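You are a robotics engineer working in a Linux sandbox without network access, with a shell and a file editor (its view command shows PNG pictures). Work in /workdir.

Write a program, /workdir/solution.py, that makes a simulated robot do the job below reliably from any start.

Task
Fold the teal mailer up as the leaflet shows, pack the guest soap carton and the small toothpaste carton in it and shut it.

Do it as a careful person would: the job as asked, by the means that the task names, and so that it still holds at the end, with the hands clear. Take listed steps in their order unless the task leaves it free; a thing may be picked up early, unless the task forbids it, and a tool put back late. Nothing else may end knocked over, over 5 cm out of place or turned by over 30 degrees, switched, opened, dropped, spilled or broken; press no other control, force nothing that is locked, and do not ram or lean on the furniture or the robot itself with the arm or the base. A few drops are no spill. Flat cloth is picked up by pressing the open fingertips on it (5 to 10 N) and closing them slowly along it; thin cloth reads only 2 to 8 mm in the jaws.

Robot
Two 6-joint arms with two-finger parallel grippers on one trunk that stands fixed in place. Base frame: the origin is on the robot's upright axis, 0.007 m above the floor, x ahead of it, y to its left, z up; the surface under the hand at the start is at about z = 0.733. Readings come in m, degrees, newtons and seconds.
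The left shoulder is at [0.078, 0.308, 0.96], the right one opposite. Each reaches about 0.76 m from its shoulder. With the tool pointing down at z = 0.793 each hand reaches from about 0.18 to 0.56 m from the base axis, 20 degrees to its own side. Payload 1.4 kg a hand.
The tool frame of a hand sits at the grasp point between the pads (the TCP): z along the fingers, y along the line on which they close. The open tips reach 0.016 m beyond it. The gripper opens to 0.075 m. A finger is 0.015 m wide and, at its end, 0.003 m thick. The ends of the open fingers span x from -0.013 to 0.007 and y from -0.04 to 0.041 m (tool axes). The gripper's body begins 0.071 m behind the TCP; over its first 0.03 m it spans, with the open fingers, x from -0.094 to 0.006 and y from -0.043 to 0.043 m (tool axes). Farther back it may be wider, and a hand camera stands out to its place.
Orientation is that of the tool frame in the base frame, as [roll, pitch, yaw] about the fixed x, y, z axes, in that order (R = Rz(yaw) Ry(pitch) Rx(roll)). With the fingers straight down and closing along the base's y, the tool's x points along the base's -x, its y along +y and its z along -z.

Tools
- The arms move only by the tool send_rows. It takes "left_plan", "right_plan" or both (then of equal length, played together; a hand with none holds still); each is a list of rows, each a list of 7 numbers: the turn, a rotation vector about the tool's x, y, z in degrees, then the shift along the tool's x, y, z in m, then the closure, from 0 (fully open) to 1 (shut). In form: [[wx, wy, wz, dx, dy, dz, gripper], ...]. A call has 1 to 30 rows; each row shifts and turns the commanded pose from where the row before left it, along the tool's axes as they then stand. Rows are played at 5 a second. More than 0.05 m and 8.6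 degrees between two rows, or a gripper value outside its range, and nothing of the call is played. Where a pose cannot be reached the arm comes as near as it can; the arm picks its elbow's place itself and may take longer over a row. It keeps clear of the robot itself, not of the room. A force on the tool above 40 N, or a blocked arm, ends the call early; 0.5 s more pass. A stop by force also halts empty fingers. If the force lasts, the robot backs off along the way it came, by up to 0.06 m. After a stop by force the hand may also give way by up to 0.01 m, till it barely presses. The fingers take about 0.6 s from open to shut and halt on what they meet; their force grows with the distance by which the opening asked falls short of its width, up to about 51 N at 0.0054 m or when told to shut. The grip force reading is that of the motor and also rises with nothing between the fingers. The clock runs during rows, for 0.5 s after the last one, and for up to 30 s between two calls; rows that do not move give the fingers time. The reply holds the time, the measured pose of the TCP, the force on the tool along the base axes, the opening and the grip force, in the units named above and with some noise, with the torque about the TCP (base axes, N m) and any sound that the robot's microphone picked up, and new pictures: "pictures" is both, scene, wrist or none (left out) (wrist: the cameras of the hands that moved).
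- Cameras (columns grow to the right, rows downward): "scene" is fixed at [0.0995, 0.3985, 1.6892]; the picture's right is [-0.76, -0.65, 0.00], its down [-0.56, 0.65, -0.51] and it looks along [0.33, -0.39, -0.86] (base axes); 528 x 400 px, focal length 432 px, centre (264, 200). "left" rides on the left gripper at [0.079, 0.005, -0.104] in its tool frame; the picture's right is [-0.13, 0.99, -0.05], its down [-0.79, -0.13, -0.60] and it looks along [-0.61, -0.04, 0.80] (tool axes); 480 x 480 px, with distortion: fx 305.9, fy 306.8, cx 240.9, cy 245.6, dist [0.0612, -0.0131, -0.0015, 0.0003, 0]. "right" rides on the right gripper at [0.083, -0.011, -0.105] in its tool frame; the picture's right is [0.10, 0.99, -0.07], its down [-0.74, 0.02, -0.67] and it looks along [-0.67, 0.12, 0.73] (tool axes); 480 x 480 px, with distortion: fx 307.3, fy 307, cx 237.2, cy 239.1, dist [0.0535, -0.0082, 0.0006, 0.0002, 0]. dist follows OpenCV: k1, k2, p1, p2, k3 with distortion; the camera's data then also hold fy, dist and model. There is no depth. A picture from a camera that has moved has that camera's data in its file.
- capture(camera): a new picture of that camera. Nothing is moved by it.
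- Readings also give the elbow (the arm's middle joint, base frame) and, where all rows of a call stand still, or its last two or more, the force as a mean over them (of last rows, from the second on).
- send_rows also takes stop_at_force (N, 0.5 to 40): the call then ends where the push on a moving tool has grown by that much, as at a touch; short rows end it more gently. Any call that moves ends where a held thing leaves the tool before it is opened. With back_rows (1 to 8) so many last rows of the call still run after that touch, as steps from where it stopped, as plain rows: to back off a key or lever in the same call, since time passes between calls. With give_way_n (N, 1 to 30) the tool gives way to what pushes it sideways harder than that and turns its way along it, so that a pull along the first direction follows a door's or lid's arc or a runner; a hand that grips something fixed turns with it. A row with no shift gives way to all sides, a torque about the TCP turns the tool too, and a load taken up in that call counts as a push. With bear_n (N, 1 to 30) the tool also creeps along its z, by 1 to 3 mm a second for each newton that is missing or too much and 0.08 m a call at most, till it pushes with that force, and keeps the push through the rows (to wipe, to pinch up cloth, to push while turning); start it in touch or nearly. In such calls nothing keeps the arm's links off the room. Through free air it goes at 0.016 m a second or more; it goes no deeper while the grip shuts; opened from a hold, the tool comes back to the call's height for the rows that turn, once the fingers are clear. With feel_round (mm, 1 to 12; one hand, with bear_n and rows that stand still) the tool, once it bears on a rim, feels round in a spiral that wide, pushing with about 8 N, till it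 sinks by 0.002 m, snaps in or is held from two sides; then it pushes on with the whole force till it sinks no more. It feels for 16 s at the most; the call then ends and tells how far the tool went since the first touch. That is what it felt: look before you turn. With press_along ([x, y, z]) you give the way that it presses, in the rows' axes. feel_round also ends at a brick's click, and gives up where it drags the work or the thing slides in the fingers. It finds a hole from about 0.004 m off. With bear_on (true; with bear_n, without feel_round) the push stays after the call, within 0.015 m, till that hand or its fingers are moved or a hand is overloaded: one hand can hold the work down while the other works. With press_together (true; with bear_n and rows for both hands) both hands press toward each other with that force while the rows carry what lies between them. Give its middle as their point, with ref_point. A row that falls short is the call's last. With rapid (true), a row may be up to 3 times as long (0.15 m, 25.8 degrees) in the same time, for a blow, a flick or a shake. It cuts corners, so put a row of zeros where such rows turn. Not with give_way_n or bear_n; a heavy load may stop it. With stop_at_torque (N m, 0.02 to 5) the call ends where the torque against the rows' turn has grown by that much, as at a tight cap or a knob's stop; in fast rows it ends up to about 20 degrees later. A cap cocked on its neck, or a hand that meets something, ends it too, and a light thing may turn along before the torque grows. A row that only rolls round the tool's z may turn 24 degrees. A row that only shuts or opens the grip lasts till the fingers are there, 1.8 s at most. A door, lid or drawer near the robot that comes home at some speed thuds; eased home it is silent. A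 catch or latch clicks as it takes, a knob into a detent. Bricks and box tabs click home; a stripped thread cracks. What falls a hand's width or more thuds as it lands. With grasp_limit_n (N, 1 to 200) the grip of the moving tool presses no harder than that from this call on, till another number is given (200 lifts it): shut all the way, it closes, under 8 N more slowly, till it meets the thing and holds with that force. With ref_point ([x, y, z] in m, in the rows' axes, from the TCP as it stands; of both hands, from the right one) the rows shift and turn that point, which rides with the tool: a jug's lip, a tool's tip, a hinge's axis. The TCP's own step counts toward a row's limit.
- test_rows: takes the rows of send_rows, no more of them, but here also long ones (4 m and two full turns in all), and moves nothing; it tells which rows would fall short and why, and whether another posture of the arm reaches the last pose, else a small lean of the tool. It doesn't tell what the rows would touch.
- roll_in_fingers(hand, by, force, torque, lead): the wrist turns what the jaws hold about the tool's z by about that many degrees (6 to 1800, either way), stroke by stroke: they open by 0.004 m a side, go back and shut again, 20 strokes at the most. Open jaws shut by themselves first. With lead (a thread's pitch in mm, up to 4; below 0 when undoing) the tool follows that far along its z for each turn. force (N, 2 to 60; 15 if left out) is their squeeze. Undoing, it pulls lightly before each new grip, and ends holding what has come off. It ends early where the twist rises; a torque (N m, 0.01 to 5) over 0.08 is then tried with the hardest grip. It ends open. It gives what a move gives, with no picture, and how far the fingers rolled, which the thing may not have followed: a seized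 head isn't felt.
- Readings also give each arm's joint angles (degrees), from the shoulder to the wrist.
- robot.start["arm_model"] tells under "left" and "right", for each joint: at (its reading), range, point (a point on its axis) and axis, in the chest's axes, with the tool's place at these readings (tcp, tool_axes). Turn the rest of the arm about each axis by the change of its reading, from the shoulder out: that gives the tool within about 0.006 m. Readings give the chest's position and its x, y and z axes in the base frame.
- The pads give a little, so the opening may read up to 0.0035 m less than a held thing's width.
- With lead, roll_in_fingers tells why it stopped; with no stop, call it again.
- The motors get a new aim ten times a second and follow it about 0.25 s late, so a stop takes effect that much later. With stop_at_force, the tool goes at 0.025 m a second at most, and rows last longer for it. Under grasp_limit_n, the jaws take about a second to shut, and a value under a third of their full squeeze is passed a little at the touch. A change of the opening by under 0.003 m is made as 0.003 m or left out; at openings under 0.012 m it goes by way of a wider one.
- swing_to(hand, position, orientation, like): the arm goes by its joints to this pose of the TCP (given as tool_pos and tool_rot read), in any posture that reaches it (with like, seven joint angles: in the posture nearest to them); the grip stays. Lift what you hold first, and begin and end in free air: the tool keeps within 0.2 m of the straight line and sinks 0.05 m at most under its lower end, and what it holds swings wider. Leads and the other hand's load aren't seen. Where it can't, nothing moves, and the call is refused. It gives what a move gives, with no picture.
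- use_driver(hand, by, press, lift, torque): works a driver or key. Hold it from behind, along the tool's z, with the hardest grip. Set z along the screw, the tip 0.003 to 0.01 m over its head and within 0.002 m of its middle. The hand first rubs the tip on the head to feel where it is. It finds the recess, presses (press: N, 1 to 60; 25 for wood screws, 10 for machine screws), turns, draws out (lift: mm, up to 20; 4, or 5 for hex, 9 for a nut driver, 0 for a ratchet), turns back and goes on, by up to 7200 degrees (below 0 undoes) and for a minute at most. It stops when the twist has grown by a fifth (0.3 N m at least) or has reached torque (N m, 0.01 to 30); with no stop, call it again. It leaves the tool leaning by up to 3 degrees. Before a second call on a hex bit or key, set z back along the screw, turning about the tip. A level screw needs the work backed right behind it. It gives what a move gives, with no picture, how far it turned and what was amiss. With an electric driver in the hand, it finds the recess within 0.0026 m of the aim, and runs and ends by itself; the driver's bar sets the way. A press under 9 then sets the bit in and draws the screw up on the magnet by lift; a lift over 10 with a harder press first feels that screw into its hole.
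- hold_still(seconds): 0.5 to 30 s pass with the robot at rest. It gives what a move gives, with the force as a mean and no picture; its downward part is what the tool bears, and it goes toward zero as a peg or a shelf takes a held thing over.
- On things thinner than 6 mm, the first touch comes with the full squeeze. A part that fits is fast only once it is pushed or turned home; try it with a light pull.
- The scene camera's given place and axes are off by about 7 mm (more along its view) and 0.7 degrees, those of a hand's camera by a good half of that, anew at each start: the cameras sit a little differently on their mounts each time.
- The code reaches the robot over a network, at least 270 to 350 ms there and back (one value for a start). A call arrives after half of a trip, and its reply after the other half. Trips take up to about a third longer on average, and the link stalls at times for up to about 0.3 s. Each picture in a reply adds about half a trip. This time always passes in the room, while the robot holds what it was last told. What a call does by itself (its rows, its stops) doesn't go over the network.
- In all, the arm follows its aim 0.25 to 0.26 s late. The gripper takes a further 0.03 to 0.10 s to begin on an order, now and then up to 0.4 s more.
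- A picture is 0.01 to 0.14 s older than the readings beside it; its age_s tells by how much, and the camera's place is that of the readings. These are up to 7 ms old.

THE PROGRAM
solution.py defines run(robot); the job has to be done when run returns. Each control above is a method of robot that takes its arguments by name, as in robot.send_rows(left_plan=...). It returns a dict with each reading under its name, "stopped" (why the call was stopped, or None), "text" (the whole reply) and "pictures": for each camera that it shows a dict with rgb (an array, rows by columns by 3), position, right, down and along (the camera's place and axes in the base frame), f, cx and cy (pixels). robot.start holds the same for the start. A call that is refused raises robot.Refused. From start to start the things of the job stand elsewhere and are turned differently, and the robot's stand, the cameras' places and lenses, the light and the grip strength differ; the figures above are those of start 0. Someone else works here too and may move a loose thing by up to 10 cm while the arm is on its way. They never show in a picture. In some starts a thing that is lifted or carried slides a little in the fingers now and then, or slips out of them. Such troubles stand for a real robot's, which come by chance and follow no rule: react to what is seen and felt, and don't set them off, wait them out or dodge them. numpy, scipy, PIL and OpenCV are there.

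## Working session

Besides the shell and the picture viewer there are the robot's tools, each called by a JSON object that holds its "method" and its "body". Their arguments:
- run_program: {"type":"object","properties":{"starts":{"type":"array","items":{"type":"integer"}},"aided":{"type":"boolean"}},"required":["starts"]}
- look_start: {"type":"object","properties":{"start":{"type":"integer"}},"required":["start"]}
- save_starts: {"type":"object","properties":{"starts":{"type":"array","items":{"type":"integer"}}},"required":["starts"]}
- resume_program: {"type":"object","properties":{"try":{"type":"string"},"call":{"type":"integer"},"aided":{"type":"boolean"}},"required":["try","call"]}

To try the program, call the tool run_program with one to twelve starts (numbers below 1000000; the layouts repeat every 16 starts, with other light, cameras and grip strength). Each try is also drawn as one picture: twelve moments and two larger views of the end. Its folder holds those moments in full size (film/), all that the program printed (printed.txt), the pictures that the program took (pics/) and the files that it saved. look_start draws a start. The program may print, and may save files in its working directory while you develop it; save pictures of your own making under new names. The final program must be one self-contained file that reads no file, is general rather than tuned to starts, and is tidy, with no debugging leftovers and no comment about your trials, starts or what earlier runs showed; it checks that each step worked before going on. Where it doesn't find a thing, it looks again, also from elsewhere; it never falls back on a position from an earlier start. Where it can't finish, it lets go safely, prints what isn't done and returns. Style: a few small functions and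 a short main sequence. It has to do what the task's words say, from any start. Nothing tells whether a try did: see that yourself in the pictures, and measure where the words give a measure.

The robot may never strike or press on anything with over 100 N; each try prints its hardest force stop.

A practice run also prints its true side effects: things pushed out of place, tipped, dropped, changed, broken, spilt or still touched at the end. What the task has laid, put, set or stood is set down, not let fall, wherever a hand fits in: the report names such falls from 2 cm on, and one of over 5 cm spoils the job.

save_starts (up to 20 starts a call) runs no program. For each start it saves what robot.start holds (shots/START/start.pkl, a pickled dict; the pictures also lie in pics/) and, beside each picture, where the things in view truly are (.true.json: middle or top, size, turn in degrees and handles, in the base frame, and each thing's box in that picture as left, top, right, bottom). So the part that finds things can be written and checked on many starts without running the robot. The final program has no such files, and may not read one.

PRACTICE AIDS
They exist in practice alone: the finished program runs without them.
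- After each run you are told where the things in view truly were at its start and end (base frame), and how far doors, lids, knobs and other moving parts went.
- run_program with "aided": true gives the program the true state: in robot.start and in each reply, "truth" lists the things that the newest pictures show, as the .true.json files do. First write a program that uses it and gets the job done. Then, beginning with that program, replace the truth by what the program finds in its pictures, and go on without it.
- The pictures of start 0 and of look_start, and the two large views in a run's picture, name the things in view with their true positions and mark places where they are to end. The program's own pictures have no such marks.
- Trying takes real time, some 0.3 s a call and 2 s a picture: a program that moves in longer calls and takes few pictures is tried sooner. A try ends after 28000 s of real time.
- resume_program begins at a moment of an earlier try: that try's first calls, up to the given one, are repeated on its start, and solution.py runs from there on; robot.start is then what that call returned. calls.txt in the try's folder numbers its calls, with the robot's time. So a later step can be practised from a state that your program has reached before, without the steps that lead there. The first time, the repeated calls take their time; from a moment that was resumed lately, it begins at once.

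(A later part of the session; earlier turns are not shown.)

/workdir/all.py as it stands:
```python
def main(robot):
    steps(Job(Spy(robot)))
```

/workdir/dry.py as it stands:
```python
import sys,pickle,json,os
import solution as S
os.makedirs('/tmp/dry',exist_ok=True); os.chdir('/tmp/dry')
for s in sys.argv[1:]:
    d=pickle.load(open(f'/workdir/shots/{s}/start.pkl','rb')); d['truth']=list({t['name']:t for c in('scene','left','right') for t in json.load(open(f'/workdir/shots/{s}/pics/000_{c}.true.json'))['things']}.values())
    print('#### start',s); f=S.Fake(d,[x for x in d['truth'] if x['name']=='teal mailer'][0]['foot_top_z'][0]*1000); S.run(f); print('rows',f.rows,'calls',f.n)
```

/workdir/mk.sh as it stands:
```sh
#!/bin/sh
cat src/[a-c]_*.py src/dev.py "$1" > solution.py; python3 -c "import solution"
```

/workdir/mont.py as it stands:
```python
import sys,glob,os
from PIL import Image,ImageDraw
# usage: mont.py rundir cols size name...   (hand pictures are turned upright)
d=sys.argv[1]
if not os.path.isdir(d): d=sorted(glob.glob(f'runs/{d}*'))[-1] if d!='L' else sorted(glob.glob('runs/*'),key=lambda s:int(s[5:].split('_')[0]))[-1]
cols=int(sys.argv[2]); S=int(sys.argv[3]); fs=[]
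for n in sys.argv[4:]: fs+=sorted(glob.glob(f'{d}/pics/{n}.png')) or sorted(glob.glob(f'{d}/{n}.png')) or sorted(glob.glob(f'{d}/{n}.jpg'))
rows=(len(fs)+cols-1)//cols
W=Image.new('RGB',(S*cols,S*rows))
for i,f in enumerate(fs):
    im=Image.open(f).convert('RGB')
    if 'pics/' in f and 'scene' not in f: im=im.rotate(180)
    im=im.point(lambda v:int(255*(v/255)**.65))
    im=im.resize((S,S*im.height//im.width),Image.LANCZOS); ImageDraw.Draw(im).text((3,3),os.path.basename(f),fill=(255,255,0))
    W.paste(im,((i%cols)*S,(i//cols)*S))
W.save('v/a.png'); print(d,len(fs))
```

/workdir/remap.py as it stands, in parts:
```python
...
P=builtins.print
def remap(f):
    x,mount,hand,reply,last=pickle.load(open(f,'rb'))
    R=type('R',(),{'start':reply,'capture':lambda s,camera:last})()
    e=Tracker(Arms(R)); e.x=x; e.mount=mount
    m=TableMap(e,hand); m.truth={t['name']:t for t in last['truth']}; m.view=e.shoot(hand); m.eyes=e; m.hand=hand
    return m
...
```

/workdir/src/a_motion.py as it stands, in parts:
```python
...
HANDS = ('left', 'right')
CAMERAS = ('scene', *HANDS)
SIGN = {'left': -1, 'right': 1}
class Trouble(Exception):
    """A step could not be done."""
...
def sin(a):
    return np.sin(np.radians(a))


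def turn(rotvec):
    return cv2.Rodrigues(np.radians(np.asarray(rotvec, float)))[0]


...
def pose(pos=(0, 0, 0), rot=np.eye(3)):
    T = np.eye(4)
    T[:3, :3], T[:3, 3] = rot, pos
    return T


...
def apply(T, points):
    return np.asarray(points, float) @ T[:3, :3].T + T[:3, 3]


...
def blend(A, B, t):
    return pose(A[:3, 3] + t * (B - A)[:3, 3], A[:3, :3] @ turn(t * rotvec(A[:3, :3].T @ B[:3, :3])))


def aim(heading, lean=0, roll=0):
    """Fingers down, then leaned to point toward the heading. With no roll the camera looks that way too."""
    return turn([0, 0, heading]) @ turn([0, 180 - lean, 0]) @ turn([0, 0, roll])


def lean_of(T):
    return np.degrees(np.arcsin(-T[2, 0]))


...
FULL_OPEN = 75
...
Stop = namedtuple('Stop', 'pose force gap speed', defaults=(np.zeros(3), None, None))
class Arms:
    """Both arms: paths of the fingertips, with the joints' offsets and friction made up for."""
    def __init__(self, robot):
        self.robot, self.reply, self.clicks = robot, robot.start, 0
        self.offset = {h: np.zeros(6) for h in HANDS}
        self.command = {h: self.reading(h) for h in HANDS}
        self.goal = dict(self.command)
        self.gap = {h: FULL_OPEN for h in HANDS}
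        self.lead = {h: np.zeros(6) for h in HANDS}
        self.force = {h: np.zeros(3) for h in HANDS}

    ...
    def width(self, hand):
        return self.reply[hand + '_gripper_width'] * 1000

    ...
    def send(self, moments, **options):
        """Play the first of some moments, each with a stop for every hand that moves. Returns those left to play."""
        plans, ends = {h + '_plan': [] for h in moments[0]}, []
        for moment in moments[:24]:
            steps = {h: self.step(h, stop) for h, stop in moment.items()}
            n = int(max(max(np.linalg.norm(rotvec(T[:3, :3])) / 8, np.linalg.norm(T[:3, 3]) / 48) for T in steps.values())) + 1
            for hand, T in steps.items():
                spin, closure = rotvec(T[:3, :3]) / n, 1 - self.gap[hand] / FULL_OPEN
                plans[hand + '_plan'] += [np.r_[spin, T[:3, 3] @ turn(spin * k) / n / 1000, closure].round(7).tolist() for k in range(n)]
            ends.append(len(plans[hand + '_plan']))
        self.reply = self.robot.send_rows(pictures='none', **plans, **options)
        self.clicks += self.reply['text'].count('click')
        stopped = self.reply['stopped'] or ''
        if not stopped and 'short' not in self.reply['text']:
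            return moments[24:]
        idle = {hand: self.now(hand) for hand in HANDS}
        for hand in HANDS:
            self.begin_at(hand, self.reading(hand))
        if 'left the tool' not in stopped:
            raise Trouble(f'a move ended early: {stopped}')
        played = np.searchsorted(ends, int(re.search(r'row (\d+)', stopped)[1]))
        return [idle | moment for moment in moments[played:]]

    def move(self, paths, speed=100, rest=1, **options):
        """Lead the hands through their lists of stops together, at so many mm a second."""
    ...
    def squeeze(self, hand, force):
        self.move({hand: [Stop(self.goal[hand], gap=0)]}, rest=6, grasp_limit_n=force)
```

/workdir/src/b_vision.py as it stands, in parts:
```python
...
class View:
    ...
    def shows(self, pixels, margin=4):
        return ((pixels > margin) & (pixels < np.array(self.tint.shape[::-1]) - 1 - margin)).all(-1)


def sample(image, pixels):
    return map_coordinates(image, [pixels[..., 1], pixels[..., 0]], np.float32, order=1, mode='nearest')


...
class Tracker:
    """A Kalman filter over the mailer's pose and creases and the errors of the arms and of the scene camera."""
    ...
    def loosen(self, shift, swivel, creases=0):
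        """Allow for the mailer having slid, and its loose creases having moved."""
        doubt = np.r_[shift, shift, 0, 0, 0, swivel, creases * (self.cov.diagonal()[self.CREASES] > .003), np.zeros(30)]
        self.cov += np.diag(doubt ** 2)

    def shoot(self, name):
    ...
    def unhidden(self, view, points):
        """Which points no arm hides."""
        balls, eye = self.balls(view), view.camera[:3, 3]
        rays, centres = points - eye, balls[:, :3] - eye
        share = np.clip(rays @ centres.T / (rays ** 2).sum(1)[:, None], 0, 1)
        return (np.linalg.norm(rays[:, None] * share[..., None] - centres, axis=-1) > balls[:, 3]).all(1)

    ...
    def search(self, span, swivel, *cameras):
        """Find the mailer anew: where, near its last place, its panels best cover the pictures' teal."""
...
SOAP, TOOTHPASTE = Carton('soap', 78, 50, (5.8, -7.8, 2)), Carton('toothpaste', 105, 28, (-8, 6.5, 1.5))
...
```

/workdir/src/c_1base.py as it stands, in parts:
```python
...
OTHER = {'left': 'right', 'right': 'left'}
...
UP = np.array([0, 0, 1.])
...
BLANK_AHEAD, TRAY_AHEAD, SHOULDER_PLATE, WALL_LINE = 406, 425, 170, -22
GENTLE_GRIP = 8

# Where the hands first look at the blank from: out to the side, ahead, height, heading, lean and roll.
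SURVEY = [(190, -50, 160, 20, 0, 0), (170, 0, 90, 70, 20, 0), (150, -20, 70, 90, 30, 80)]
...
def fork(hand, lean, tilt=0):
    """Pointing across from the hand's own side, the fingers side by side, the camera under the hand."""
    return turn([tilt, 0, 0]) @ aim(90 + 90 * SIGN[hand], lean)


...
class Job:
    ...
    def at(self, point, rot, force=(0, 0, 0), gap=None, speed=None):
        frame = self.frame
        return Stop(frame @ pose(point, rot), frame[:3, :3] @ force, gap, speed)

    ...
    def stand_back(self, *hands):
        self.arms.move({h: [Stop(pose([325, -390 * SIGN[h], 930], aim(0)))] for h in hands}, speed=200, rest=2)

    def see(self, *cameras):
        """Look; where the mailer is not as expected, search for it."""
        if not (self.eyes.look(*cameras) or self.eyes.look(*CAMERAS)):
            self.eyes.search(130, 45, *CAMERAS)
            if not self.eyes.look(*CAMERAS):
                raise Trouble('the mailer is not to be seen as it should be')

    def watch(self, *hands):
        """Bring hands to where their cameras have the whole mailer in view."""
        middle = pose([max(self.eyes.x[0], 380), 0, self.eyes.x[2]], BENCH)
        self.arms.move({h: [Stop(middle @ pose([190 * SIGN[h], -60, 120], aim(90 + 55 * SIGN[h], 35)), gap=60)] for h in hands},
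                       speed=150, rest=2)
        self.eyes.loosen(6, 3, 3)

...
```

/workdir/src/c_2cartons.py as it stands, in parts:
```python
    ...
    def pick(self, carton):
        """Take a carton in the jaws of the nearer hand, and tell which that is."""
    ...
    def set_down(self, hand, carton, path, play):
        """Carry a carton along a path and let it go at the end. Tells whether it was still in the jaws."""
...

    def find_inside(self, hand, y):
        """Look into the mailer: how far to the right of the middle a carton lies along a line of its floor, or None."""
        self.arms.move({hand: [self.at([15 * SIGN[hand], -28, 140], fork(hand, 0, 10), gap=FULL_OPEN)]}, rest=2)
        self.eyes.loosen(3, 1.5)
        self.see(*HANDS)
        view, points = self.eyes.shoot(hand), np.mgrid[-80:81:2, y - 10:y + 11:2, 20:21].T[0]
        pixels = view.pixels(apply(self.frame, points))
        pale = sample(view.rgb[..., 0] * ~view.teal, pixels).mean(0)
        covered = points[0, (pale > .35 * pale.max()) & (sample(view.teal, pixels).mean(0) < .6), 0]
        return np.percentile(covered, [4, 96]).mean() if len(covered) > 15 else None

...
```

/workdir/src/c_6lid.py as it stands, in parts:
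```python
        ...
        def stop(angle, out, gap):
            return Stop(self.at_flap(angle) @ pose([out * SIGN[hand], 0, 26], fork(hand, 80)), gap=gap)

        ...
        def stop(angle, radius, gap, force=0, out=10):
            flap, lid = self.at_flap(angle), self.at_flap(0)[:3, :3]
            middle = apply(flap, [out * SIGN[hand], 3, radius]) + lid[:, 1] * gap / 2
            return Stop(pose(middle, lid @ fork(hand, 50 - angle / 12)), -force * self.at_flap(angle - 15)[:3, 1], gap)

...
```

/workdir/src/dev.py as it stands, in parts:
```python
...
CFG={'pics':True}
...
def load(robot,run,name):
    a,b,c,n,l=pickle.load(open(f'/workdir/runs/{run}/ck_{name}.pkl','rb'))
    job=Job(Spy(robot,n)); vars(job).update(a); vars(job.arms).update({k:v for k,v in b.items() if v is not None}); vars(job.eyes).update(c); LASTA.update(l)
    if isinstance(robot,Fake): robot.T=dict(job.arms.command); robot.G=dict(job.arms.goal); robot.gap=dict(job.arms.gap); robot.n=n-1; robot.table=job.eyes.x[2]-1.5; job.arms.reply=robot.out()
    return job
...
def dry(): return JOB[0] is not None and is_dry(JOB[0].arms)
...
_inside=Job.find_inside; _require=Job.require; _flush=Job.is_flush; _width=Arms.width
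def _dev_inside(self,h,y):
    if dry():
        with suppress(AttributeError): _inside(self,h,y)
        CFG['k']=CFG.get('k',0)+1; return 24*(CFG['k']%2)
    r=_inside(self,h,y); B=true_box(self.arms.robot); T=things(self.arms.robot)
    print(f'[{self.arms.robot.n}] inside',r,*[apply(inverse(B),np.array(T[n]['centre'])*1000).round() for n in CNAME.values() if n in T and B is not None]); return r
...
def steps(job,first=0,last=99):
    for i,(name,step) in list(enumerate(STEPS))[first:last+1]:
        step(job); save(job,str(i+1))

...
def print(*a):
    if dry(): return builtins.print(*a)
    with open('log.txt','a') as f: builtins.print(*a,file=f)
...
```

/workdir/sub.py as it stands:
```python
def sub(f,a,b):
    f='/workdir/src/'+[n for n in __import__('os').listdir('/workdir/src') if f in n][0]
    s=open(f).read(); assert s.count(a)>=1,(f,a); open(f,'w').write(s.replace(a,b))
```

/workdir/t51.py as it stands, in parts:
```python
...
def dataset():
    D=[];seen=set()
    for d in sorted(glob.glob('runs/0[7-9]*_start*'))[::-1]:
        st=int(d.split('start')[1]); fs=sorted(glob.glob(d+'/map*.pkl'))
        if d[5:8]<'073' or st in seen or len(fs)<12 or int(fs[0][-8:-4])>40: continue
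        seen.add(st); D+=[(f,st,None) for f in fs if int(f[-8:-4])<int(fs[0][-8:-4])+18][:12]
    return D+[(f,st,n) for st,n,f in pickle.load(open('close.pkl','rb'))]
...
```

```bash
cd /workdir; ./lg 089_start66 6 12; cat src/c_5sides.py; ./lg 089_start68 5 12; ./trc 089_start68 5 40 12
```

```text
== ck 6 call 349
[353] soap 1.37[  6 -13]0
[362] look s66/114 l12/12 r119/130 [413  -4 -90] err[  5 -11  -2] 
[370] look l70/81 r100/108 [413  -2 -89] err[ 6 -7 -2] 
[371] inside None [-2.  1. 11.] [644. -60.   9.]
[393] soap -0.50x 0.15x 0.08x 0.33x -0.01x 0.19x 0.01x 0.25x -0.03x 0.19x -0.13x 0.27x
[393] tooth -0.51x 0.29x 0.11x 0.75[-14   6]0 0.03x 0.91[-14 -12]5 0.28x 0.94[-12 -14]5 0.41x 0.88[-19 -19]5 0.01x 0.33x
[412] soap -0.48x 0.12x 0.09x 0.34x -0.01x 0.17x -0.01x 0.25x 0.03x 0.20x -0.13x 0.25x
[412] tooth -0.50x 0.25x 0.16x 0.65[-22  18]30 0.09x 0.89[-12  -9]5 0.15x 0.93[ -9 -14]5 0.27x 0.87[-19 -22]5 0.01x 0.30x
[431] soap -0.50x 0.14x 0.09x 0.35x -0.07x 0.19x -0.02x 0.23x 0.03x 0.19x -0.14x 0.28x
[431] tooth -0.51x 0.27x 0.16x 0.64[-29  26]-5 -0.01x 0.90[-14 -12]5 0.20x 0.92[ -9 -14]5 0.17x 0.85[-16 -19]5 -0.01x 0.33x
[450] soap -0.50x 0.14x 0.09x 0.33x -0.03x 0.20x 0.01x 0.24x 0.02x 0.20x -0.13x 0.27x

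    # ------------------------------------------------------------ the side walls

    def at_side(self, hand, gap, back=90, away=0, tip=0, force=0):
        """A hand astride its side's back ear, with the back wall at an angle and the mailer tipped to that side."""
        s = SIGN[hand]
        box = self.eyes.box @ about(PANELS['outer' + SIDE[hand]].hinge, turn([0, tip * s, 0]))
        ear = about(PANELS['back'].hinge, turn([back - 90, 0, 0])) @ pose([89.7 * s, 20, 24], blade(hand, 0, 33))
        return Stop(box @ ear @ pose(-away * UP), -force * UP, gap)

    def hold_side(self, hand):
        """Take hold of the back ear, and set the back wall upright by it."""
        arms, eyes = self.arms, self.eyes
        arms.move({hand: [self.at_side(hand, 50, max(eyes.angle('back'), 80), 75)]}, speed=150, rest=2)
        eyes.loosen(3, 1.5, 3)
        self.see(*HANDS)
        back = eyes.angle('back')
        arms.move({hand: [self.at_side(hand, 50, back, 40), self.at_side(hand, 50, back), self.at_side(hand, 0, back)]},
                  speed=60, rest=5)
        arms.move({hand: [self.at_side(hand, 0, back + t * (90 - back), force=10 * t) for t in (.25, .5, .75, 1)]}, speed=40)
        eyes.expect('back', 87, 4)
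        eyes.expect('back ear' + SIDE[hand], 90, 0)

    def raise_side(self, hand):
        """While the other hand tips the mailer, get a finger under the side wall, and stand it up."""
        arms, s, holder = self.arms, SIGN[hand], OTHER[hand]

        def finger(x, z, speed=None):
            return self.at([x * s, -5, z], blade(hand, 50), gap=0, speed=speed)

        def hold(tip, force):
            return self.at_side(holder, 0, back, tip=tip, force=force)

        arms.move({hand: [finger(200, 110), finger(255, 50)]}, speed=150, rest=2)
        self.eyes.loosen(3, 1.5, 2)
        self.see(hand)
        back = 90 + np.clip(87 - self.eyes.angle('back'), 0, 12 if hand == 'right' else 0)
        self.eyes.expect('back', 88, 2)
        arms.move({holder: [hold(0, 10), hold(0, 2), hold(7, 2)]}, rest=2)
        arms.move({hand: [finger(240, 2, 60), finger(212, 2, 50)]})
        arms.move({holder: [hold(0, 10)], hand: [finger(206, 22)]}, speed=30)
        self.fold(hand, 'outer' + SIDE[hand], [(0, [206 * s, -5, 20], blade(hand, 50)),
                                               (88, [208 * s, 2, 19], blade(hand, 45, 26))], .7)

    def at_roll(self, hand, x, z, lean, gap, force=1):
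        """Jaws across the side wall, by the place of the inner finger."""
        s, rot = SIGN[hand], blade(hand, lean, 33)
        return self.at([x * s, 5, z] - rot[:, 1] * s * gap / 2, rot, -force * UP, gap)

    def seat_tabs(self, hand):
        """Squeeze the side wall flat; then, with the lightest grip, draw its inner layer down till both tabs click."""
        arms = self.arms
        for _ in range(5):
            arms.move({hand: [self.at_roll(hand, 88, 18, 0, 0)]}, rest=4)
            for force in 3, 7, 11, 15, 19:
                arms.move({hand: [self.at_roll(hand, 88, 13, 0, 0, force)]}, rest=4, grasp_limit_n=2)
                if arms.clicks >= 2:
                    return
            arms.move({hand: [self.at_roll(hand, 88, 16, 0, 0), self.at_roll(hand, 78, 20, 0, 18)]}, rest=3, grasp_limit_n=200)
        raise Trouble(f'the tabs of the {hand} wall do not go into their slots')

    def fold_side(self, hand):
        """Stand the side wall up and roll it over the ears with one finger, the other backing it."""
        self.hold_side(OTHER[hand])
        self.let_go(hand)
        self.arms.clicks = 0
        self.raise_side(hand)
        for spot in ROLL_OVER:
            self.arms.move({hand: [self.at_roll(hand, *spot)]}, speed=20)
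        self.seat_tabs(hand)
        for name, angle in ('outer', 90), ('top', 81), ('inner', 99), ('front ear', 90), ('back ear', 90):
            self.eyes.expect(name + SIDE[hand], angle, 0)
        self.let_go(hand)
        self.eyes.loosen(4, 2, 1)
        self.eyes.look(hand)

    def fold_sides(self):
        for hand in 'right', 'left':
            self.fold_side(hand)
        self.let_go('right')
        for wall in 'front', 'back':
            self.eyes.expect(wall, 89.5, 1)
        self.view()
== ck 5 call 248
[252] look l114/126 r59/85 [420  -1 -91] err[ 5  4 -1] fearR=91/94
[259] look r139/161 [418  -3 -92] err[ 3  2 -1] front=91/88 back=89/88 bearL=90/91
   [276] TEXT ['stops so far: 1, the hardest at 40 N', 'stopped in row 3 (left hand): the force on the tool passed its limit at 40 N (the readings are from after the stop); the com
EXC Trouble('a move ended early: stopped in row 3 (left hand): the force on the tool passed its limit at 40 N (the readings are from after the stop); the commanded pose is now the 
263 fold r197,-6,52 F-1,0,0 w0 f0.7 back=90 innerR=8 outerR=21 topR=9
264 fold r177,-6,79 F-1,1,0 w0 f0.7 outerR=37
265 fold r151,-5,101 F-2,1,-1 w0 f0.7 outerR=53
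266 fold r119,-4,115 F-2,1,-1 w0 f0.8 back=87 outerR=71 tilt=0 topR=8
267 fold r85,-2,118 F-2,1,-2 w0 f0.7 bearR=89 outerR=89
268 fold_side r71,-1,110 F-3,2,-4 w0 innerR=13 outerR=90 topR=16
269 fold_side r69,3,94 F1,1,-1 w36 topR=42
270 fold_side r75,5,80 F2,0,0 w68 topR=62
271 fold_side r74,3,63 F1,0,0 w68 outerR=88 topR=86
272 fold_side r73,4,49 F1,0,0 w62 innerR=26 topR=92
273 fold_side r68,5,35 F1,-1,0 w52 fearR=89 innerR=35 topR=98
274 fold_side r74,7,25 F1,-1,1 w39 innerR=50
275 fold_side r77,6,23 F1,-1,1 w28 bearL=90 innerR=61 outerR=89 yaw=-91
276 seat_tabs r84,6,24 F1,0,-1 w8 Y=-3 innerR=111 outerR=90 topR=69
```

```bash
cd /workdir && grep "\[276\]" runs/089_start68/log.txt; ./trc 089_start68 5 11; ls runs/089_start68 | head -50 | tr '\n' ' '; ls runs/089_start66/pics | grep "^37[01]"; python3 - <<'E'
import cv2,numpy as np
a=cv2.imread('runs/089_start66/pics/371_left.png'); cv2.imwrite('v/a.png',a[::-1,::-1])
E
```

```text
   [276] TEXT ['stops so far: 1, the hardest at 40 N', 'stopped in row 3 (left hand): the force on the tool passed its limit at 40 N (the readings are from after the stop); the commanded pose is now the measured one'] left_tool_pos=[0.4302, 0.087, 0.7813] left_tool_rot=[178.1, 31.2, 175.3] left_force=[-0.1, 0.5, 1.9] left_mean force=[-3.69, 4.17, 17.77] left_gripper_width=0.0022 left_finger_force=54.2 left_joint angles=[33.8, 33.3, 0.0, 112.4, 7.2, 106.3, 25.6] left_elbow=[0.1969, 0.2081, 1.181]
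249 hold_side l-88,-6,98 F0,0,0 w51
250 hold_side l-89,-6,98 F0,0,0 w51
253 hold_side l-91,32,37 F0,0,0 w2 back=63 bearL=90
254 hold_side l-90,17,22 F0,0,-10 w2 back=88
255 let_go r43,-54,19 F0,0,0 w36 front=88
256 let_go r59,-55,94 F0,0,1 w36
257 raise_side r203,-6,109 F-1,0,0 w0
258 raise_side r258,-7,48 F-1,0,-1 w0
260 raise_side l-97,17,24 F1,0,-3 w2 Z=757 bearL=89 outerL=6 tilt=6
261 raise_side r216,-9,1 F-2,0,-2 w0
262 raise_side l-94,15,22 F0,1,-11 w2 r208,-9,20 F-1,0,0 w0 Z=748 innerR=5 outerL=1 outerR=10 tilt=2 topR=6
0011_left.jpg 0011_right.jpg 0011_scene.jpg 0015_left.jpg 0015_right.jpg 0015_scene.jpg 0019_left.jpg 0019_right.jpg 0019_scene.jpg 0022_left.jpg 0022_right.jpg 0022_scene.jpg 0064_left.jpg 0064_right.jpg 0064_scene.jpg 0072_left.jpg 0072_right.jpg 0072_scene.jpg 0080_left.jpg 0080_right.jpg 0080_scene.jpg 0083_right.jpg 0083_scene.jpg 0130_left.jpg 0130_right.jpg 0130_scene.jpg 0132_right.jpg 0142_left.jpg 0142_right.jpg 0142_scene.jpg 0144_right.jpg 0153_left.jpg 0153_right.jpg 0153_scene.jpg 0155_left.jpg 0158_right.jpg 0181_left.jpg 0181_right.jpg 0199_left.jpg 0199_right.jpg 0204_right.jpg 0207_left.jpg 0231_left.jpg 0231_right.jpg 0248_left.jpg 0248_right.jpg 0252_left.jpg 0252_right.jpg 0259_right.jpg calls.txt [ WARN:0@0.008] global loadsave.cpp:275 findDecoder imread_('runs/089_start66/pics/371_left.png'): can't open/read file: check file path/integrity
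Traceback (most recent call last):
  File "<stdin>", line 2, in <module>
TypeError: 'NoneType' object is not subscriptable
```

View /workdir/v/a.png

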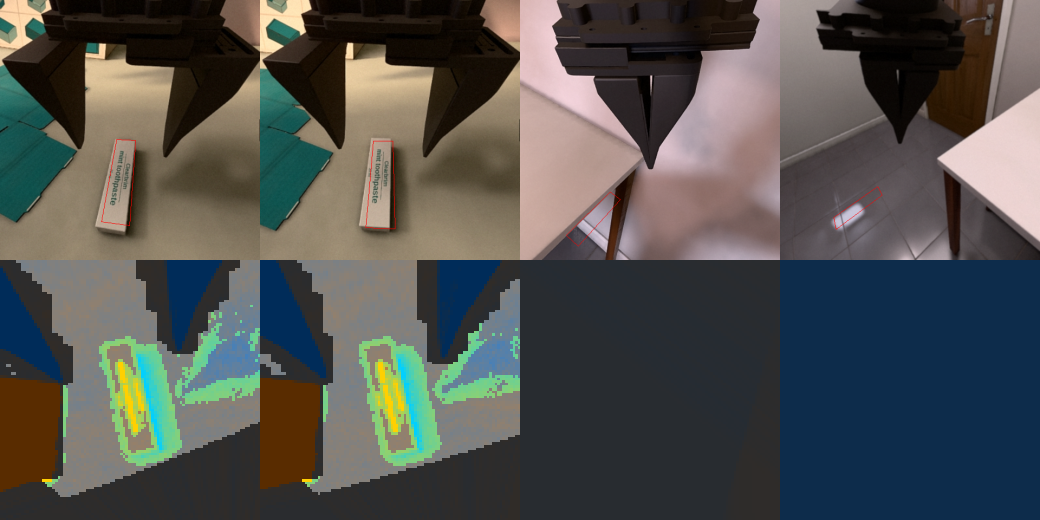

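```bash
cd /workdir && ./trc 089_start66 6 22; grep -h inside runs/08[79]_*/log.txt | cut -c1-70 | awk '{$1="";$2="";print}' | sed 's/\(\.[0-9]\)[0-9]*/\1/g' | paste - - | head -20; python3 mont.py runs/089_start66 4 330 '0362_*' '0370_left*'
```

```text
350 stand_back l-397,-87,177 F0,1,4 w58 r386,-97,178 F0,1,3 w60
351 pick l-293,164,72 F-1,-1,4 w73 back=89
352 pick l-293,164,72 F-1,0,4 w73
354 pick l-258,166,5 F0,-1,2 w73 stilt=90 sx=593 syaw=93 sz=774
355 pick l-258,164,4 F0,-1,3 w20 sx=564
356 watch r185,-67,115 F1,-1,3 w60
357 pack l-307,34,14 F0,1,3 w20 sx=429 sy=315 syaw=1 sz=787
358 pack l-200,-20,22 F0,0,2 w20 stilt=101 sx=377 sy=209 syaw=-88 sz=796
359 pack l-200,-20,23 F0,0,2 w20
363 set_down l-180,-6,103 F0,-1,2 w20 stilt=111 sx=387 sy=187 sz=877
364 set_down l0,-7,101 F0,0,2 w20 sx=391 sy=8 sz=871
365 set_down l1,38,20 F0,0,1 w20 Y=6 sx=433 sz=789
366 set_down l3,42,21 F0,0,1 w27 innerR=96 stilt=102 sx=442 sz=779 topR=83
367 set_down l-2,-5,101 F0,0,1 w27 stilt=180 sx=408 sz=761
368 find_inside l-18,-30,137 F0,-1,3 w75
372 pack l-183,-3,104 F0,-1,2 w75
373 stand_back l-394,-84,179 F0,1,2 w75 r388,-99,179 F0,1,3 w60
374 stand_back l-394,-84,179 F0,1,2 w75 r388,-99,179 F0,1,3 w60
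375 scan l-172,18,230 F0,0,0 w0 r167,11,229 F1,0,1 w0
376 scan l-172,18,230 F0,0,0 w0 r167,11,229 F1,0,1 w0
379 scan l-176,-132,233 F0,0,1 w0 r166,-140,233 F0,0,1 w0
382 scan l-327,-129,234 F0,0,0 w0 r316,-142,233 F0,0,2 w0
  -3.0 [-3. 25. 10.] [394. -84. 8.]	  -2.0 [-3. 27. 10.] [ -0. -19. 11.]
  -2.0 [-1. 25. 11.]	  6.9 [-0. 30. 11.] [ 8. -19. 11.]
  2.9 [ 3. 27. 10.] [389. 29. 8.]	  7.0 [ 3. 28. 10.] [ 9. -19. 11.]
  0.0 [-2. 24. 11.] [381. 52. 9.]	  10.9 [-0. 28. 11.] [ 15. -20. 12.]
  -3.0 [-1. 29. 11.] [ 2. -18. 12.]	  3.5e-15 [ 1. 17. 11.]
  -2.0 [ 4. 29. 11.] [ 0. -19. 11.]	  -3.5e-15 [ 0. 24. 11.] [397. -4. 8.]
  None [ 0. 24. 11.] [346. -13. 8.]	  -8.0 [-1. 26. 11.] [ -6. -19. 11.]
  1.0 [ 0. 27. 11.] [ 4. -17. 11.]	  -3.9 [-3. 27. 10.] [404. -81. 8.]
  -1.0 [-3. 27. 10.] [ 0. -19. 11.]	  -1.0 [-3. 25. 12.] [395. 65. 10.]
  2.9 [-2. 29. 12.] [ 5. -20. 13.]	  None [-2. 1. 11.] [644. -60. 9.]
  -2.0 [-0. 23. 11.] [397. -17. 8.]	  6.0 [ 0. 30. 11.] [ 6. -18. 11.]
  0.0 [-2. 23. 12.] [397. 8. 9.]	  9.9 [-0. 29. 12.] [ 10. -19. 12.]
  3.9 [ 0. 29. 12.] [ 5. -20. 12.]	  -3.5e-15 [-1. 23. 11.] [388. 51. 9.]
  3.0 [ 0. 27. 11.] [ 3. -19. 12.]	  -3.0 [-2. 26. 10.] [402. 34. 8.]
  -1.0 [-3. 28. 10.] [ 2. -19. 11.]	  -3.9 [-5. 27. 11.] [394. 59. 8.]
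  7.0 [-5. 27. 11.] [ 8. -20. 11.]	  -3.0 [-4. 25. 12.] [424. -15. 10.]
  -3.0 [-2. 28. 12.] [ 1. -21. 13.]	
runs/089_start66 4
```

View /workdir/v/a.png

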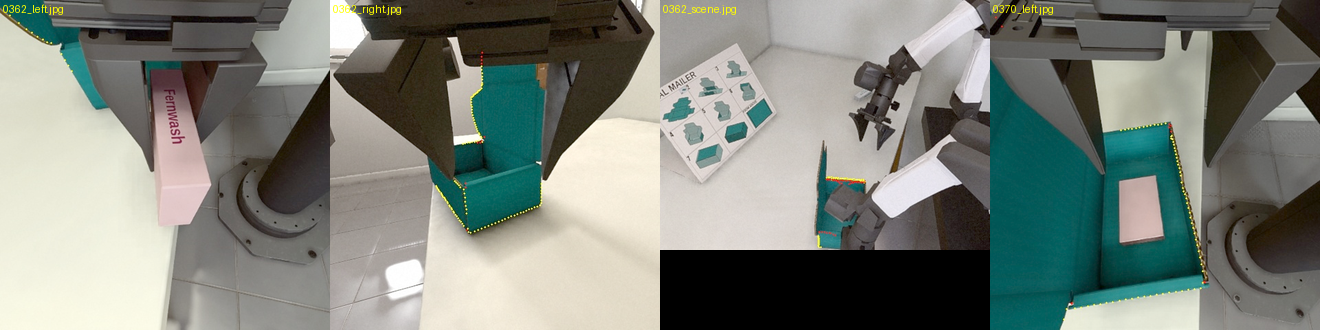

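```bash
cd /workdir; python3 remap.py s 089_start66:353 087_start50:334; grep -n "sx=" runs/089_start66/trace.txt | head -8 | cut -c1-150; grep "soap" runs/089_start66/log.txt | head -3 | cut -c1-150
```

```text
089_start66:353 [  1.4 -90.  575.  255. ] ([0.569, 0.268, 0.758], 90.0)
087_start50:334 [  1. -90. 560. 370.] ([0.548, 0.373, 0.758], 91.0)
1:1 survey X=470 Y=-225 Z=750 px=374 py=-641 pyaw=-125 pz=759 sx=525 sy=29 syaw=96 sz=758 yaw=-137
16:46 pick l-139,211,7 F-0,0,1 w53 sx=522
17:47 set_down l-144,209,9 F-1,1,3 w53 stilt=2 sx=517 sy=31 sz=760
18:48 set_down l-256,269,15 F-0,-0,2 w53 sx=480 sy=140 syaw=-180 sz=769
19:49 set_down l-287,409,18 F0,0,-0 w53 sx=570 sy=268 syaw=91 sz=766
238:354 pick l-258,166,5 F-0,-1,2 w73 stilt=90 sx=593 syaw=93 sz=774
239:355 pick l-258,164,4 F-0,-1,3 w20 sx=564
241:357 pack l-307,34,14 F0,1,3 w20 sx=429 sy=315 syaw=1 sz=787
[41] soap 1.43[ 2 -2]-1 1.37[8 6]-1 0.54[-8  6]-1 0.09x 0.04x 0.15x 0.01x 0.23x -0.03x 0.18x 1.23[-15  16]84 -0.03x
[44] soap 1.25[10 -6]-1
[353] soap 1.37[  6 -13]0
```

View /workdir/v/a.png

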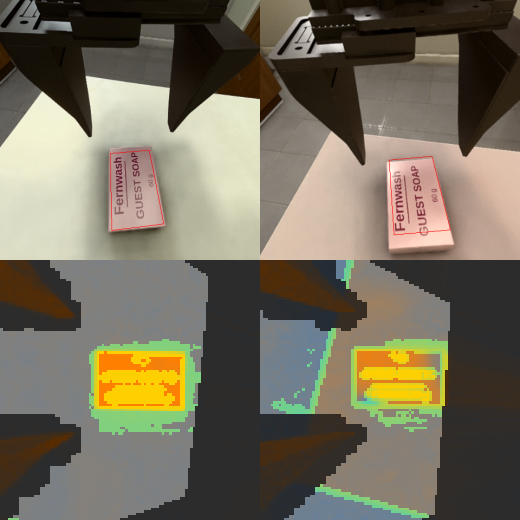

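```bash
cd /workdir && python3 - <<'E'
from sub import sub
s=open('src/c_2cartons.py').read()
i=s.index('    def find_inside')
s=s[:i]+'''    def way_in(self, hand, carton, lean, x, y):
        """A hand's poses over a spot of the mailer's floor and down on it; the further back, the more it tilts from the lid."""
        tilt = np.interp(y, [-22, 25], [3, 22])
        low = 9 + sin(tilt) * carton.width / 2
        return (self.frame @ pose([x, y - 1.9 * tilt, low + 88], fork(hand, lean, max(tilt, 12))),
                self.frame @ pose([x, y, low], fork(hand, lean, tilt)))

    def find_inside(self, hand, carton):
        """Look into the mailer: where on its floor a carton lies, or None."""
        self.arms.move({hand: [self.at([15 * SIGN[hand], -28, 140], fork(hand, 0, 10), gap=FULL_OPEN)]}, rest=2)
        self.eyes.loosen(3, 1.5)
        self.see(*HANDS)
        view, points = self.eyes.shoot(hand), np.mgrid[-80:81:2, -44:52 if carton is SOAP else -11:2, 20:21].T[0]
        pixels = view.pixels(apply(self.frame, points))
        pale, teal = (cv2.blur(sample(image, pixels), (3, 7)) for image in (view.rgb[..., 0] * ~view.teal, view.teal))
        covered = points[(pale > .35 * pale.max()) & (teal < .6), :2]
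        return np.percentile(covered, [6, 94], axis=0).mean(0) if len(covered) > 200 else None

    def settle(self, hand, carton, lean):
        """Shift a packed carton to its place, clear of where the wings come down. Tells whether it lies inside."""
        for _ in range(3):
            found = self.find_inside(hand, carton)
            if found is None:
                return False
            x, y = found[0], np.clip(found[1], LANE[TOOTHPASTE], LANE[carton])
            if abs(x) + carton.length / 2 < 60 and y > LANE[carton] - 14:
                break
            above, low = self.way_in(hand, carton, lean, x / 2, y)
            self.arms.move({hand: [Stop(above, gap=carton.width + 15), Stop(low, speed=40)]}, rest=2)
            self.arms.squeeze(hand, GENTLE_GRIP)
            above, end = self.way_in(hand, carton, lean, -x / 2, LANE[carton])
            self.set_down(hand, carton, [pose(8 * UP) @ low, blend(end, above, .15), end], 7)
            self.arms.move({hand: [Stop(above)]})
        return True

    def pack(self, carton):
        """Lay the soap along the back wall, or the toothpaste along the front wall."""
        arms = self.arms
        for _ in range(4):
            self.stand_back(*HANDS)
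            hand = self.pick(carton)
            grip, s = arms.goal[hand], SIGN[hand]
            lean, y = lean_of(grip), LANE[carton] + (carton.width - arms.width(hand)) / 2
            self.watch(OTHER[hand])
            arms.move({hand: [Stop(pose(14 * UP) @ grip), self.at([320 * s, 0, 22], aim(90 + 30 * s, lean)),
                              self.at([200 * s, -15, 26], fork(hand, lean, 12))]}, rest=2)
            self.see(*CAMERAS)
            beside = self.way_in(hand, carton, lean, 180 * s, y)[0]
            self.set_down(hand, carton, [beside, *self.way_in(hand, carton, lean, 0, y)], 7)
            packed = self.settle(hand, carton, lean)
            arms.move({hand: [Stop(beside)]}, speed=150)
            if packed:
                return
        raise Trouble(f'the {carton.name} keeps slipping out')
'''
open('src/c_2cartons.py','w').write(s)
sub('1base','GENTLE_GRIP = 8\n','GENTLE_GRIP = 8\nLANE = {SOAP: 26, TOOTHPASTE: -22}\n')
sub('motion','''        self.robot, self.reply, self.clicks = robot, robot.start, 0
''','''        self.robot, self.reply, self.clicks, self.jolts = robot, robot.start, 0, 0
''')
sub('motion','''        if 'left the tool' not in stopped:
            raise Trouble(f'a move ended early: {stopped}')
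        played = np.searchsorted(ends, int(re.search(r'row (\\d+)', stopped)[1]))
        return [idle | moment for moment in moments[played:]]
''','''        row = re.search(r'row (\\d+)', stopped)
        left = [idle | moment for moment in moments[np.searchsorted(ends[:-1], int(row[1]) if row else ends[-1]):]]
        on_course = all(np.linalg.norm((stop.pose - self.goal[h])[:3, 3]) < 20 for h, stop in left[0].items())
        if 'passed its limit' in stopped and on_course and self.jolts < 2 and 'stop_at_force' not in options:
            self.jolts += 1
        elif 'left the tool' not in stopped:
            raise Trouble(f'a move ended early: {stopped}')
        return left
''')
sub('dev','''def _dev_inside(self,h,y):
    if dry():
        with suppress(AttributeError): _inside(self,h,y)
        CFG['k']=CFG.get('k',0)+1; return 24*(CFG['k']%2)''','''def _dev_inside(self,h,y):
    if dry():
        with suppress(AttributeError): _inside(self,h,y)
        CFG['k']=CFG.get('k',0)+1; return (24,1) if CFG['k']%2 else (0,26)''')
E
./mk.sh all.py; python3 dry.py 12 2>&1 | sed -n '/ck 6/,/ck 8/p' | cut -c1-200; grep -h "pick.*w[23][0-9]" runs/089_*/trace.txt | grep -o " w[0-9]*" | sort | uniq -c
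cat > e33.py <<'E'
def main(robot):
    job=load(robot,'089_start66','6'); steps(job,6)
E
./mk.sh e33.py
```

```text
== ck 6 call 196
  !! call 208 set_down l motor/flap  -10 @13
  !! call 213 settle l fing/front  -5 @14
== ck 7 call 223
  !! call 239 settle r fing/front  -6 @17; r motor/flap  -2 @17
== ck 8 call 249
      1  w20
      5  w26
      2  w27
      2  w28
      4  w29
      1  w30
```

{"method": "resume_program", "body": {"try": "089_start66", "call": 349, "aided": true}}

```text
start 66: the program ran to its end; ended at 1039 s after 134 calls; force stops 0; side effects: none; picture: runs/090_start66/film.png
truly, at the start (base frame, m): teal mailer middle [0.47, -0.225, 0.75], turned -137.0 degrees; guest soap carton middle [0.525, 0.029, 0.758], turned 96.0 degrees; teal mailer inside top [0.473, -0.228, 0.751], turned -137.0 degrees; small toothpaste carton middle [0.374, -0.641, 0.759], turned -125.0 degrees; teal mailer right inner wall middle [0.329, -0.358, 0.75], turned to 0.0 degrees (shut 90.0, open 0.0); teal mailer right wall top middle [0.354, -0.334, 0.75], turned to 0.0 degrees (shut 90.0, open 0.0); teal mailer right outer wall middle [0.379, -0.311, 0.75], turned to -0.0 degrees (shut 90.0, open 0.0); teal mailer right back ear middle [0.446, -0.367, 0.75], turned to 0.0 degrees (shut 90.0, open 0.0); teal mailer right front ear middle [0.327, -0.241, 0.75], turned to -0.0 degrees (shut 90.0, open 0.0)
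truly, at the end (base frame, m): teal mailer middle [0.392, 0.011, 0.75], turned -84.0 degrees; teal mailer right wall top middle [0.402, -0.078, 0.813], turned to 83.5 degrees (shut 90.0, open 0.0); teal mailer left wall top middle [0.381, 0.101, 0.813], turned to 88.1 degrees (shut 90.0, open 0.0); teal mailer right outer wall middle [0.402, -0.082, 0.781], turned to 89.6 degrees (shut 90.0, open 0.0); teal mailer left outer wall middle [0.381, 0.104, 0.781], turned to 89.6 degrees (shut 90.0, open 0.0); teal mailer right inner wall middle [0.401, -0.075, 0.782], turned to 95.8 degrees (shut 90.0, open 0.0); teal mailer left inner wall middle [0.382, 0.097, 0.782], turned to 91.3 degrees (shut 90.0, open 0.0); teal mailer left lid wing middle [0.384, 0.088, 0.788], turned to 103.1 degrees (shut 90.0, open 0.0); teal mailer lid middle [0.392, 0.011, 0.81], turned to 91.3 degrees (shut 90.0, open 0.0); teal mailer front wall middle [0.335, 0.005, 0.781], turned to 89.3 degrees (shut 90.0, open 0.0); teal mailer back wall middle [0.447, 0.018, 0.781], turned to 91.1 degrees (shut 90.0, open 0.0)
truly, parts that move: teal mailer right inner wall turns from 90 (shut) to 0 (open) degrees: 0 at the start, 0 to 108.8 on the way, 95.8 at the end; teal mailer right wall top turns from 90 (shut) to 0 (open) degrees: 0 at the start, 0 to 98.4 on the way, 83.5 at the end; teal mailer right outer wall turns from 90 (shut) to 0 (open) degrees: -0 at the start, -0 to 90.4 on the way, 89.6 at the end; teal mailer right back ear turns from 90 (shut) to 0 (open) degrees: 0 at the start, -12.2 to 151 on the way, 89.5 at the end; teal mailer right front ear turns from 90 (shut) to 0 (open) degrees: -0 at the start, -28.1 to 164.8 on the way, 89.5 at the end; teal mailer right lid wing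 turns from 90 (shut) to 0 (open) degrees: 0 at the start, -0.3 to 172 on the way, 103.2 at the end; teal mailer back wall turns from 90 (shut) to 0 (open) degrees: -0 at the start, -0.1 to 142 on the way, 91.1 at the end; teal mailer front wall turns from 90 (shut) to 0 (open) degrees: 0 at the start, -0.4 to 148.5 on the way, 89.3 at the end
```

```bash
cd /workdir && cut -c1-150 runs/090_start66/log.txt | head -16; head -30 runs/090_start66/trace.txt | tail -n +2 | cut -c1-130
```

```text
[353] soap 1.39[  6 -13]0
[362] look s66/111 l15/21 r123/132 [413  -3 -90] err[  5 -10  -2] 
[370] look l77/85 r105/113 [412  -2 -88] err[ 6 -6 -2] 
[371] inside [ 2. 20.] [ 0. 22. 11.] [643. -65.   9.]
== ck 7 call 372
[377] tooth 0.87[-26 -22]5
[379] tooth 0.86[-29 -29]-5
[388] look s79/132 l103/116 r10/10 [410  -6 -88] err[  5 -11  -2] innerR=99/96
[396] look l91/104 r65/74 [403  -4 -84] err[  7 -11  -2] innerR=99/96
[397] inside [ 15. -23.] [ 3. 29. 11.] [ 17. -21.  12.]
[408] look l119/139 r70/78 [397  -4 -81] err[  6 -11  -2] innerR=99/96
[409] inside [  1. -23.] [ 3. 29. 11.] [  3. -21.  12.]
== ck 8 call 410
[414] look s67/127 l99/113 r140/157 [396  -3 -82] err[  6 -10  -2] innerR=99/96
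[427] look r109/158 s84/106 [396  -6 -84] err[  6 -10  -2] flap=73/70 innerR=99/96
[441] look l99/139 s98/144 [394   0 -85] err[  5 -10  -3] innerR=99/96 wingR=173/172
351 pick l-293,164,72 F-1,-1,6 w73 back=89
352 pick l-293,163,72 F-1,-1,6 w73
354 pick l-257,164,5 F-0,-1,2 w73 front=89
355 pick l-257,164,4 F-0,-1,3 w53 sx=564 syaw=92
356 watch r185,-66,115 F2,-1,4 w60
357 pack l-307,34,14 F0,1,3 w53 sx=429 sy=315 syaw=1 sz=771
358 pack l-200,-20,23 F0,-0,2 w53 stilt=11 sx=380 sy=208 syaw=-88 sz=781
359 pack l-200,-20,23 F0,-0,2 w53
363 set_down l-180,-22,104 F-0,0,1 w53 stilt=21 sx=376 sy=187 sz=862
364 set_down l-0,-23,101 F-0,-0,2 w53 sx=380 sy=8 sz=855
365 set_down l3,21,24 F-1,1,0 w53 Z=753 sx=422 sy=6 sz=778 tilt=2
366 set_down l5,25,25 F-1,0,1 w59 Y=4 Z=750 stilt=0 sx=429 sz=761 tilt=0 yaw=-86
367 set_down l-2,-20,103 F-0,-1,2 w59 X=405 sx=427
368 find_inside l-18,-29,138 F0,-1,4 w75
372 pack l-183,-14,106 F1,-1,2 w75
373 stand_back l-396,-79,178 F0,1,3 w75 r386,-102,179 F-0,1,4 w60
374 stand_back l-396,-80,178 F0,1,3 w75 r386,-102,179 F-0,1,4 w60
375 pick r604,-73,96 F-0,1,2 w72
376 pick r668,-64,74 F-1,0,2 w74
378 pick r678,-101,69 F-0,1,0 w74
380 pick r665,-89,1 F-0,0,2 w74
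381 pick r667,-87,1 F-1,-0,2 w29 px=378 py=-644 pyaw=-128
382 watch l-195,-58,115 F-0,-0,2 w60
383 pack r470,-42,15 F-0,0,4 w29 px=384 py=-448 pyaw=-38 pz=774
384 pack r273,-13,20 F0,0,2 w29 ptilt=3 px=401 py=-278 pyaw=56 pz=779
385 pack r200,-22,22 F0,-1,2 w29 ptilt=11 px=396 py=-210 pyaw=94
389 set_down r179,-33,97 F0,-0,1 w29 px=381 py=-193 pz=855
390 set_down r-0,-36,94 F0,0,2 w29 px=367 py=-16 pz=853
391 set_down r-2,-20,12 F1,-1,2 w29 ptilt=3 px=384 py=-12 pz=772
```

```bash
cd /workdir && ./mk.sh all.py; cat > t54.py <<'E'
from remap import *
tiles=[]
for d in sorted(glob.glob('runs/089_start*')+glob.glob('runs/087_start*')):
    best=(0,)
    for f in sorted(glob.glob(d+'/map*.pkl'))[:14]:
        x,mount,hand,reply,last=pickle.load(open(f,'rb')); t={t['name']:t for t in last['truth']}.get('mailer leaflet')
        if not t: continue
        R=type('R',(),{'start':reply,'capture':lambda s,camera:last})(); e=Tracker(Arms(R)); e.x=x; e.mount=mount; v=e.shoot(hand)
        T=pose(np.array(t['centre'])*1000,turn([0,0,t['yaw']])@turn([-30,0,0]))
        g=np.mgrid[-215:215:1.1,:1,165:-165:-1.1].T[:,0]; W=apply(T,g); px=v.pixels(W)
        s=(v.shows(px[::10,::10]).ravel()&e.unhidden(v,W[::10,::10].reshape(-1,3))).mean()
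        if s>best[0]: best=(s,cv2.remap(np.uint8(v.rgb),np.float32(px),None,cv2.INTER_CUBIC),t)
    if best[0]: P(d,round(best[0],2)); tiles.append((best[0],d[-2:],best[1]))
P(best[2:])
tiles=sorted(tiles,key=lambda t:-t[0])[:6]
for s,n,im in tiles: cv2.putText(im,n,(2,14),0,.5,(255,0,0),1)
cv2.imwrite('v/a.png',np.vstack([np.hstack([t[2] for t in tiles[i:i+3]]) for i in (0,3)])[...,::-1])
E
python3 t54.py | tr '\n' ' '
```

```text
  File "/workdir/t54.py", line 17, in <module>
    cv2.imwrite('v/a.png',np.vstack([np.hstack([t[2] for t in tiles[i:i+3]]) for i in (0,3)])[...,::-1])
                                     ~~~~~~~~~^^^^^^^^^^^^^^^^^^^^^^^^^^^^^^
    return _nx.concatenate(arrs, 1, dtype=dtype, casting=casting)
           ~~~~~~~~~~~~~~~^^^^^^^^^^^^^^^^^^^^^^^^^^^^^^^^^^^^^^^
ValueError: need at least one array to concatenate
```

View /workdir/v/a.png

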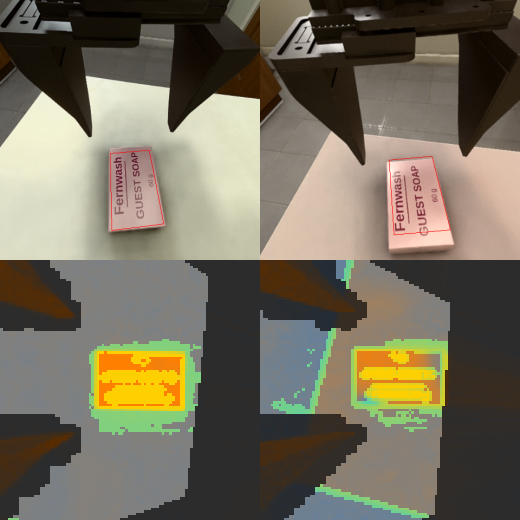

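```bash
cd /workdir && ls shots | tr '\n' ' '; python3 - <<'E'
import glob,json
for f in sorted(glob.glob('shots/*/pics/*.true.json')):
    j=json.load(open(f)); j=j if isinstance(j,list) else j.get('things',j)
    for t in j:
        if 'leaflet' in t['name']: print(f[6:],{k:v for k,v in t.items() if k!='name'})
E
grep -l "leaflet" runs/089_start64/* runs/089_start64/*/* 2>/dev/null | head -5
```

```text
0 1 10 11 12 13 14 15 16 17 18 19 2 20 21 22 23 24 25 26 27 28 29 3 30 31 36 38 4 5 52 54 6 7 8 9 
```

```bash
cd /workdir && ls shots/3 shots/3/pics; grep -l leaflet -r shots --include=*.json | head -40 | tr '\n' ' '; ls runs/089_start64/film | head -30 | tr '\n' ' '; python3 - <<'E'
import cv2,glob,numpy as np
fs=[d+'/0011_scene.jpg' for d in sorted(glob.glob('runs/089_start*'))[:4]]+[d+'/0011_left.jpg' for d in sorted(glob.glob('runs/089_start*'))[:4]]
T=[cv2.resize(cv2.imread(f),(250,220),interpolation=cv2.INTER_AREA) for f in fs]
cv2.imwrite('v/a.png',np.vstack([np.hstack(T[:4]),np.hstack(T[4:])]))
E
```

```text
shots/3:
pics
start.pkl

shots/3/pics:
000_left.json
000_left.png
000_left.true.json
000_right.json
000_right.png
000_right.true.json
000_scene.json
000_scene.png
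000_scene.true.json
00_0s.png 01_33s.png 02_110s.png 03_160s.png 04_194s.png 05_290s.png 06_386s.png 07_507s.png 08_634s.png 09_727s.png 10_817s.png 11_945s.png 
```

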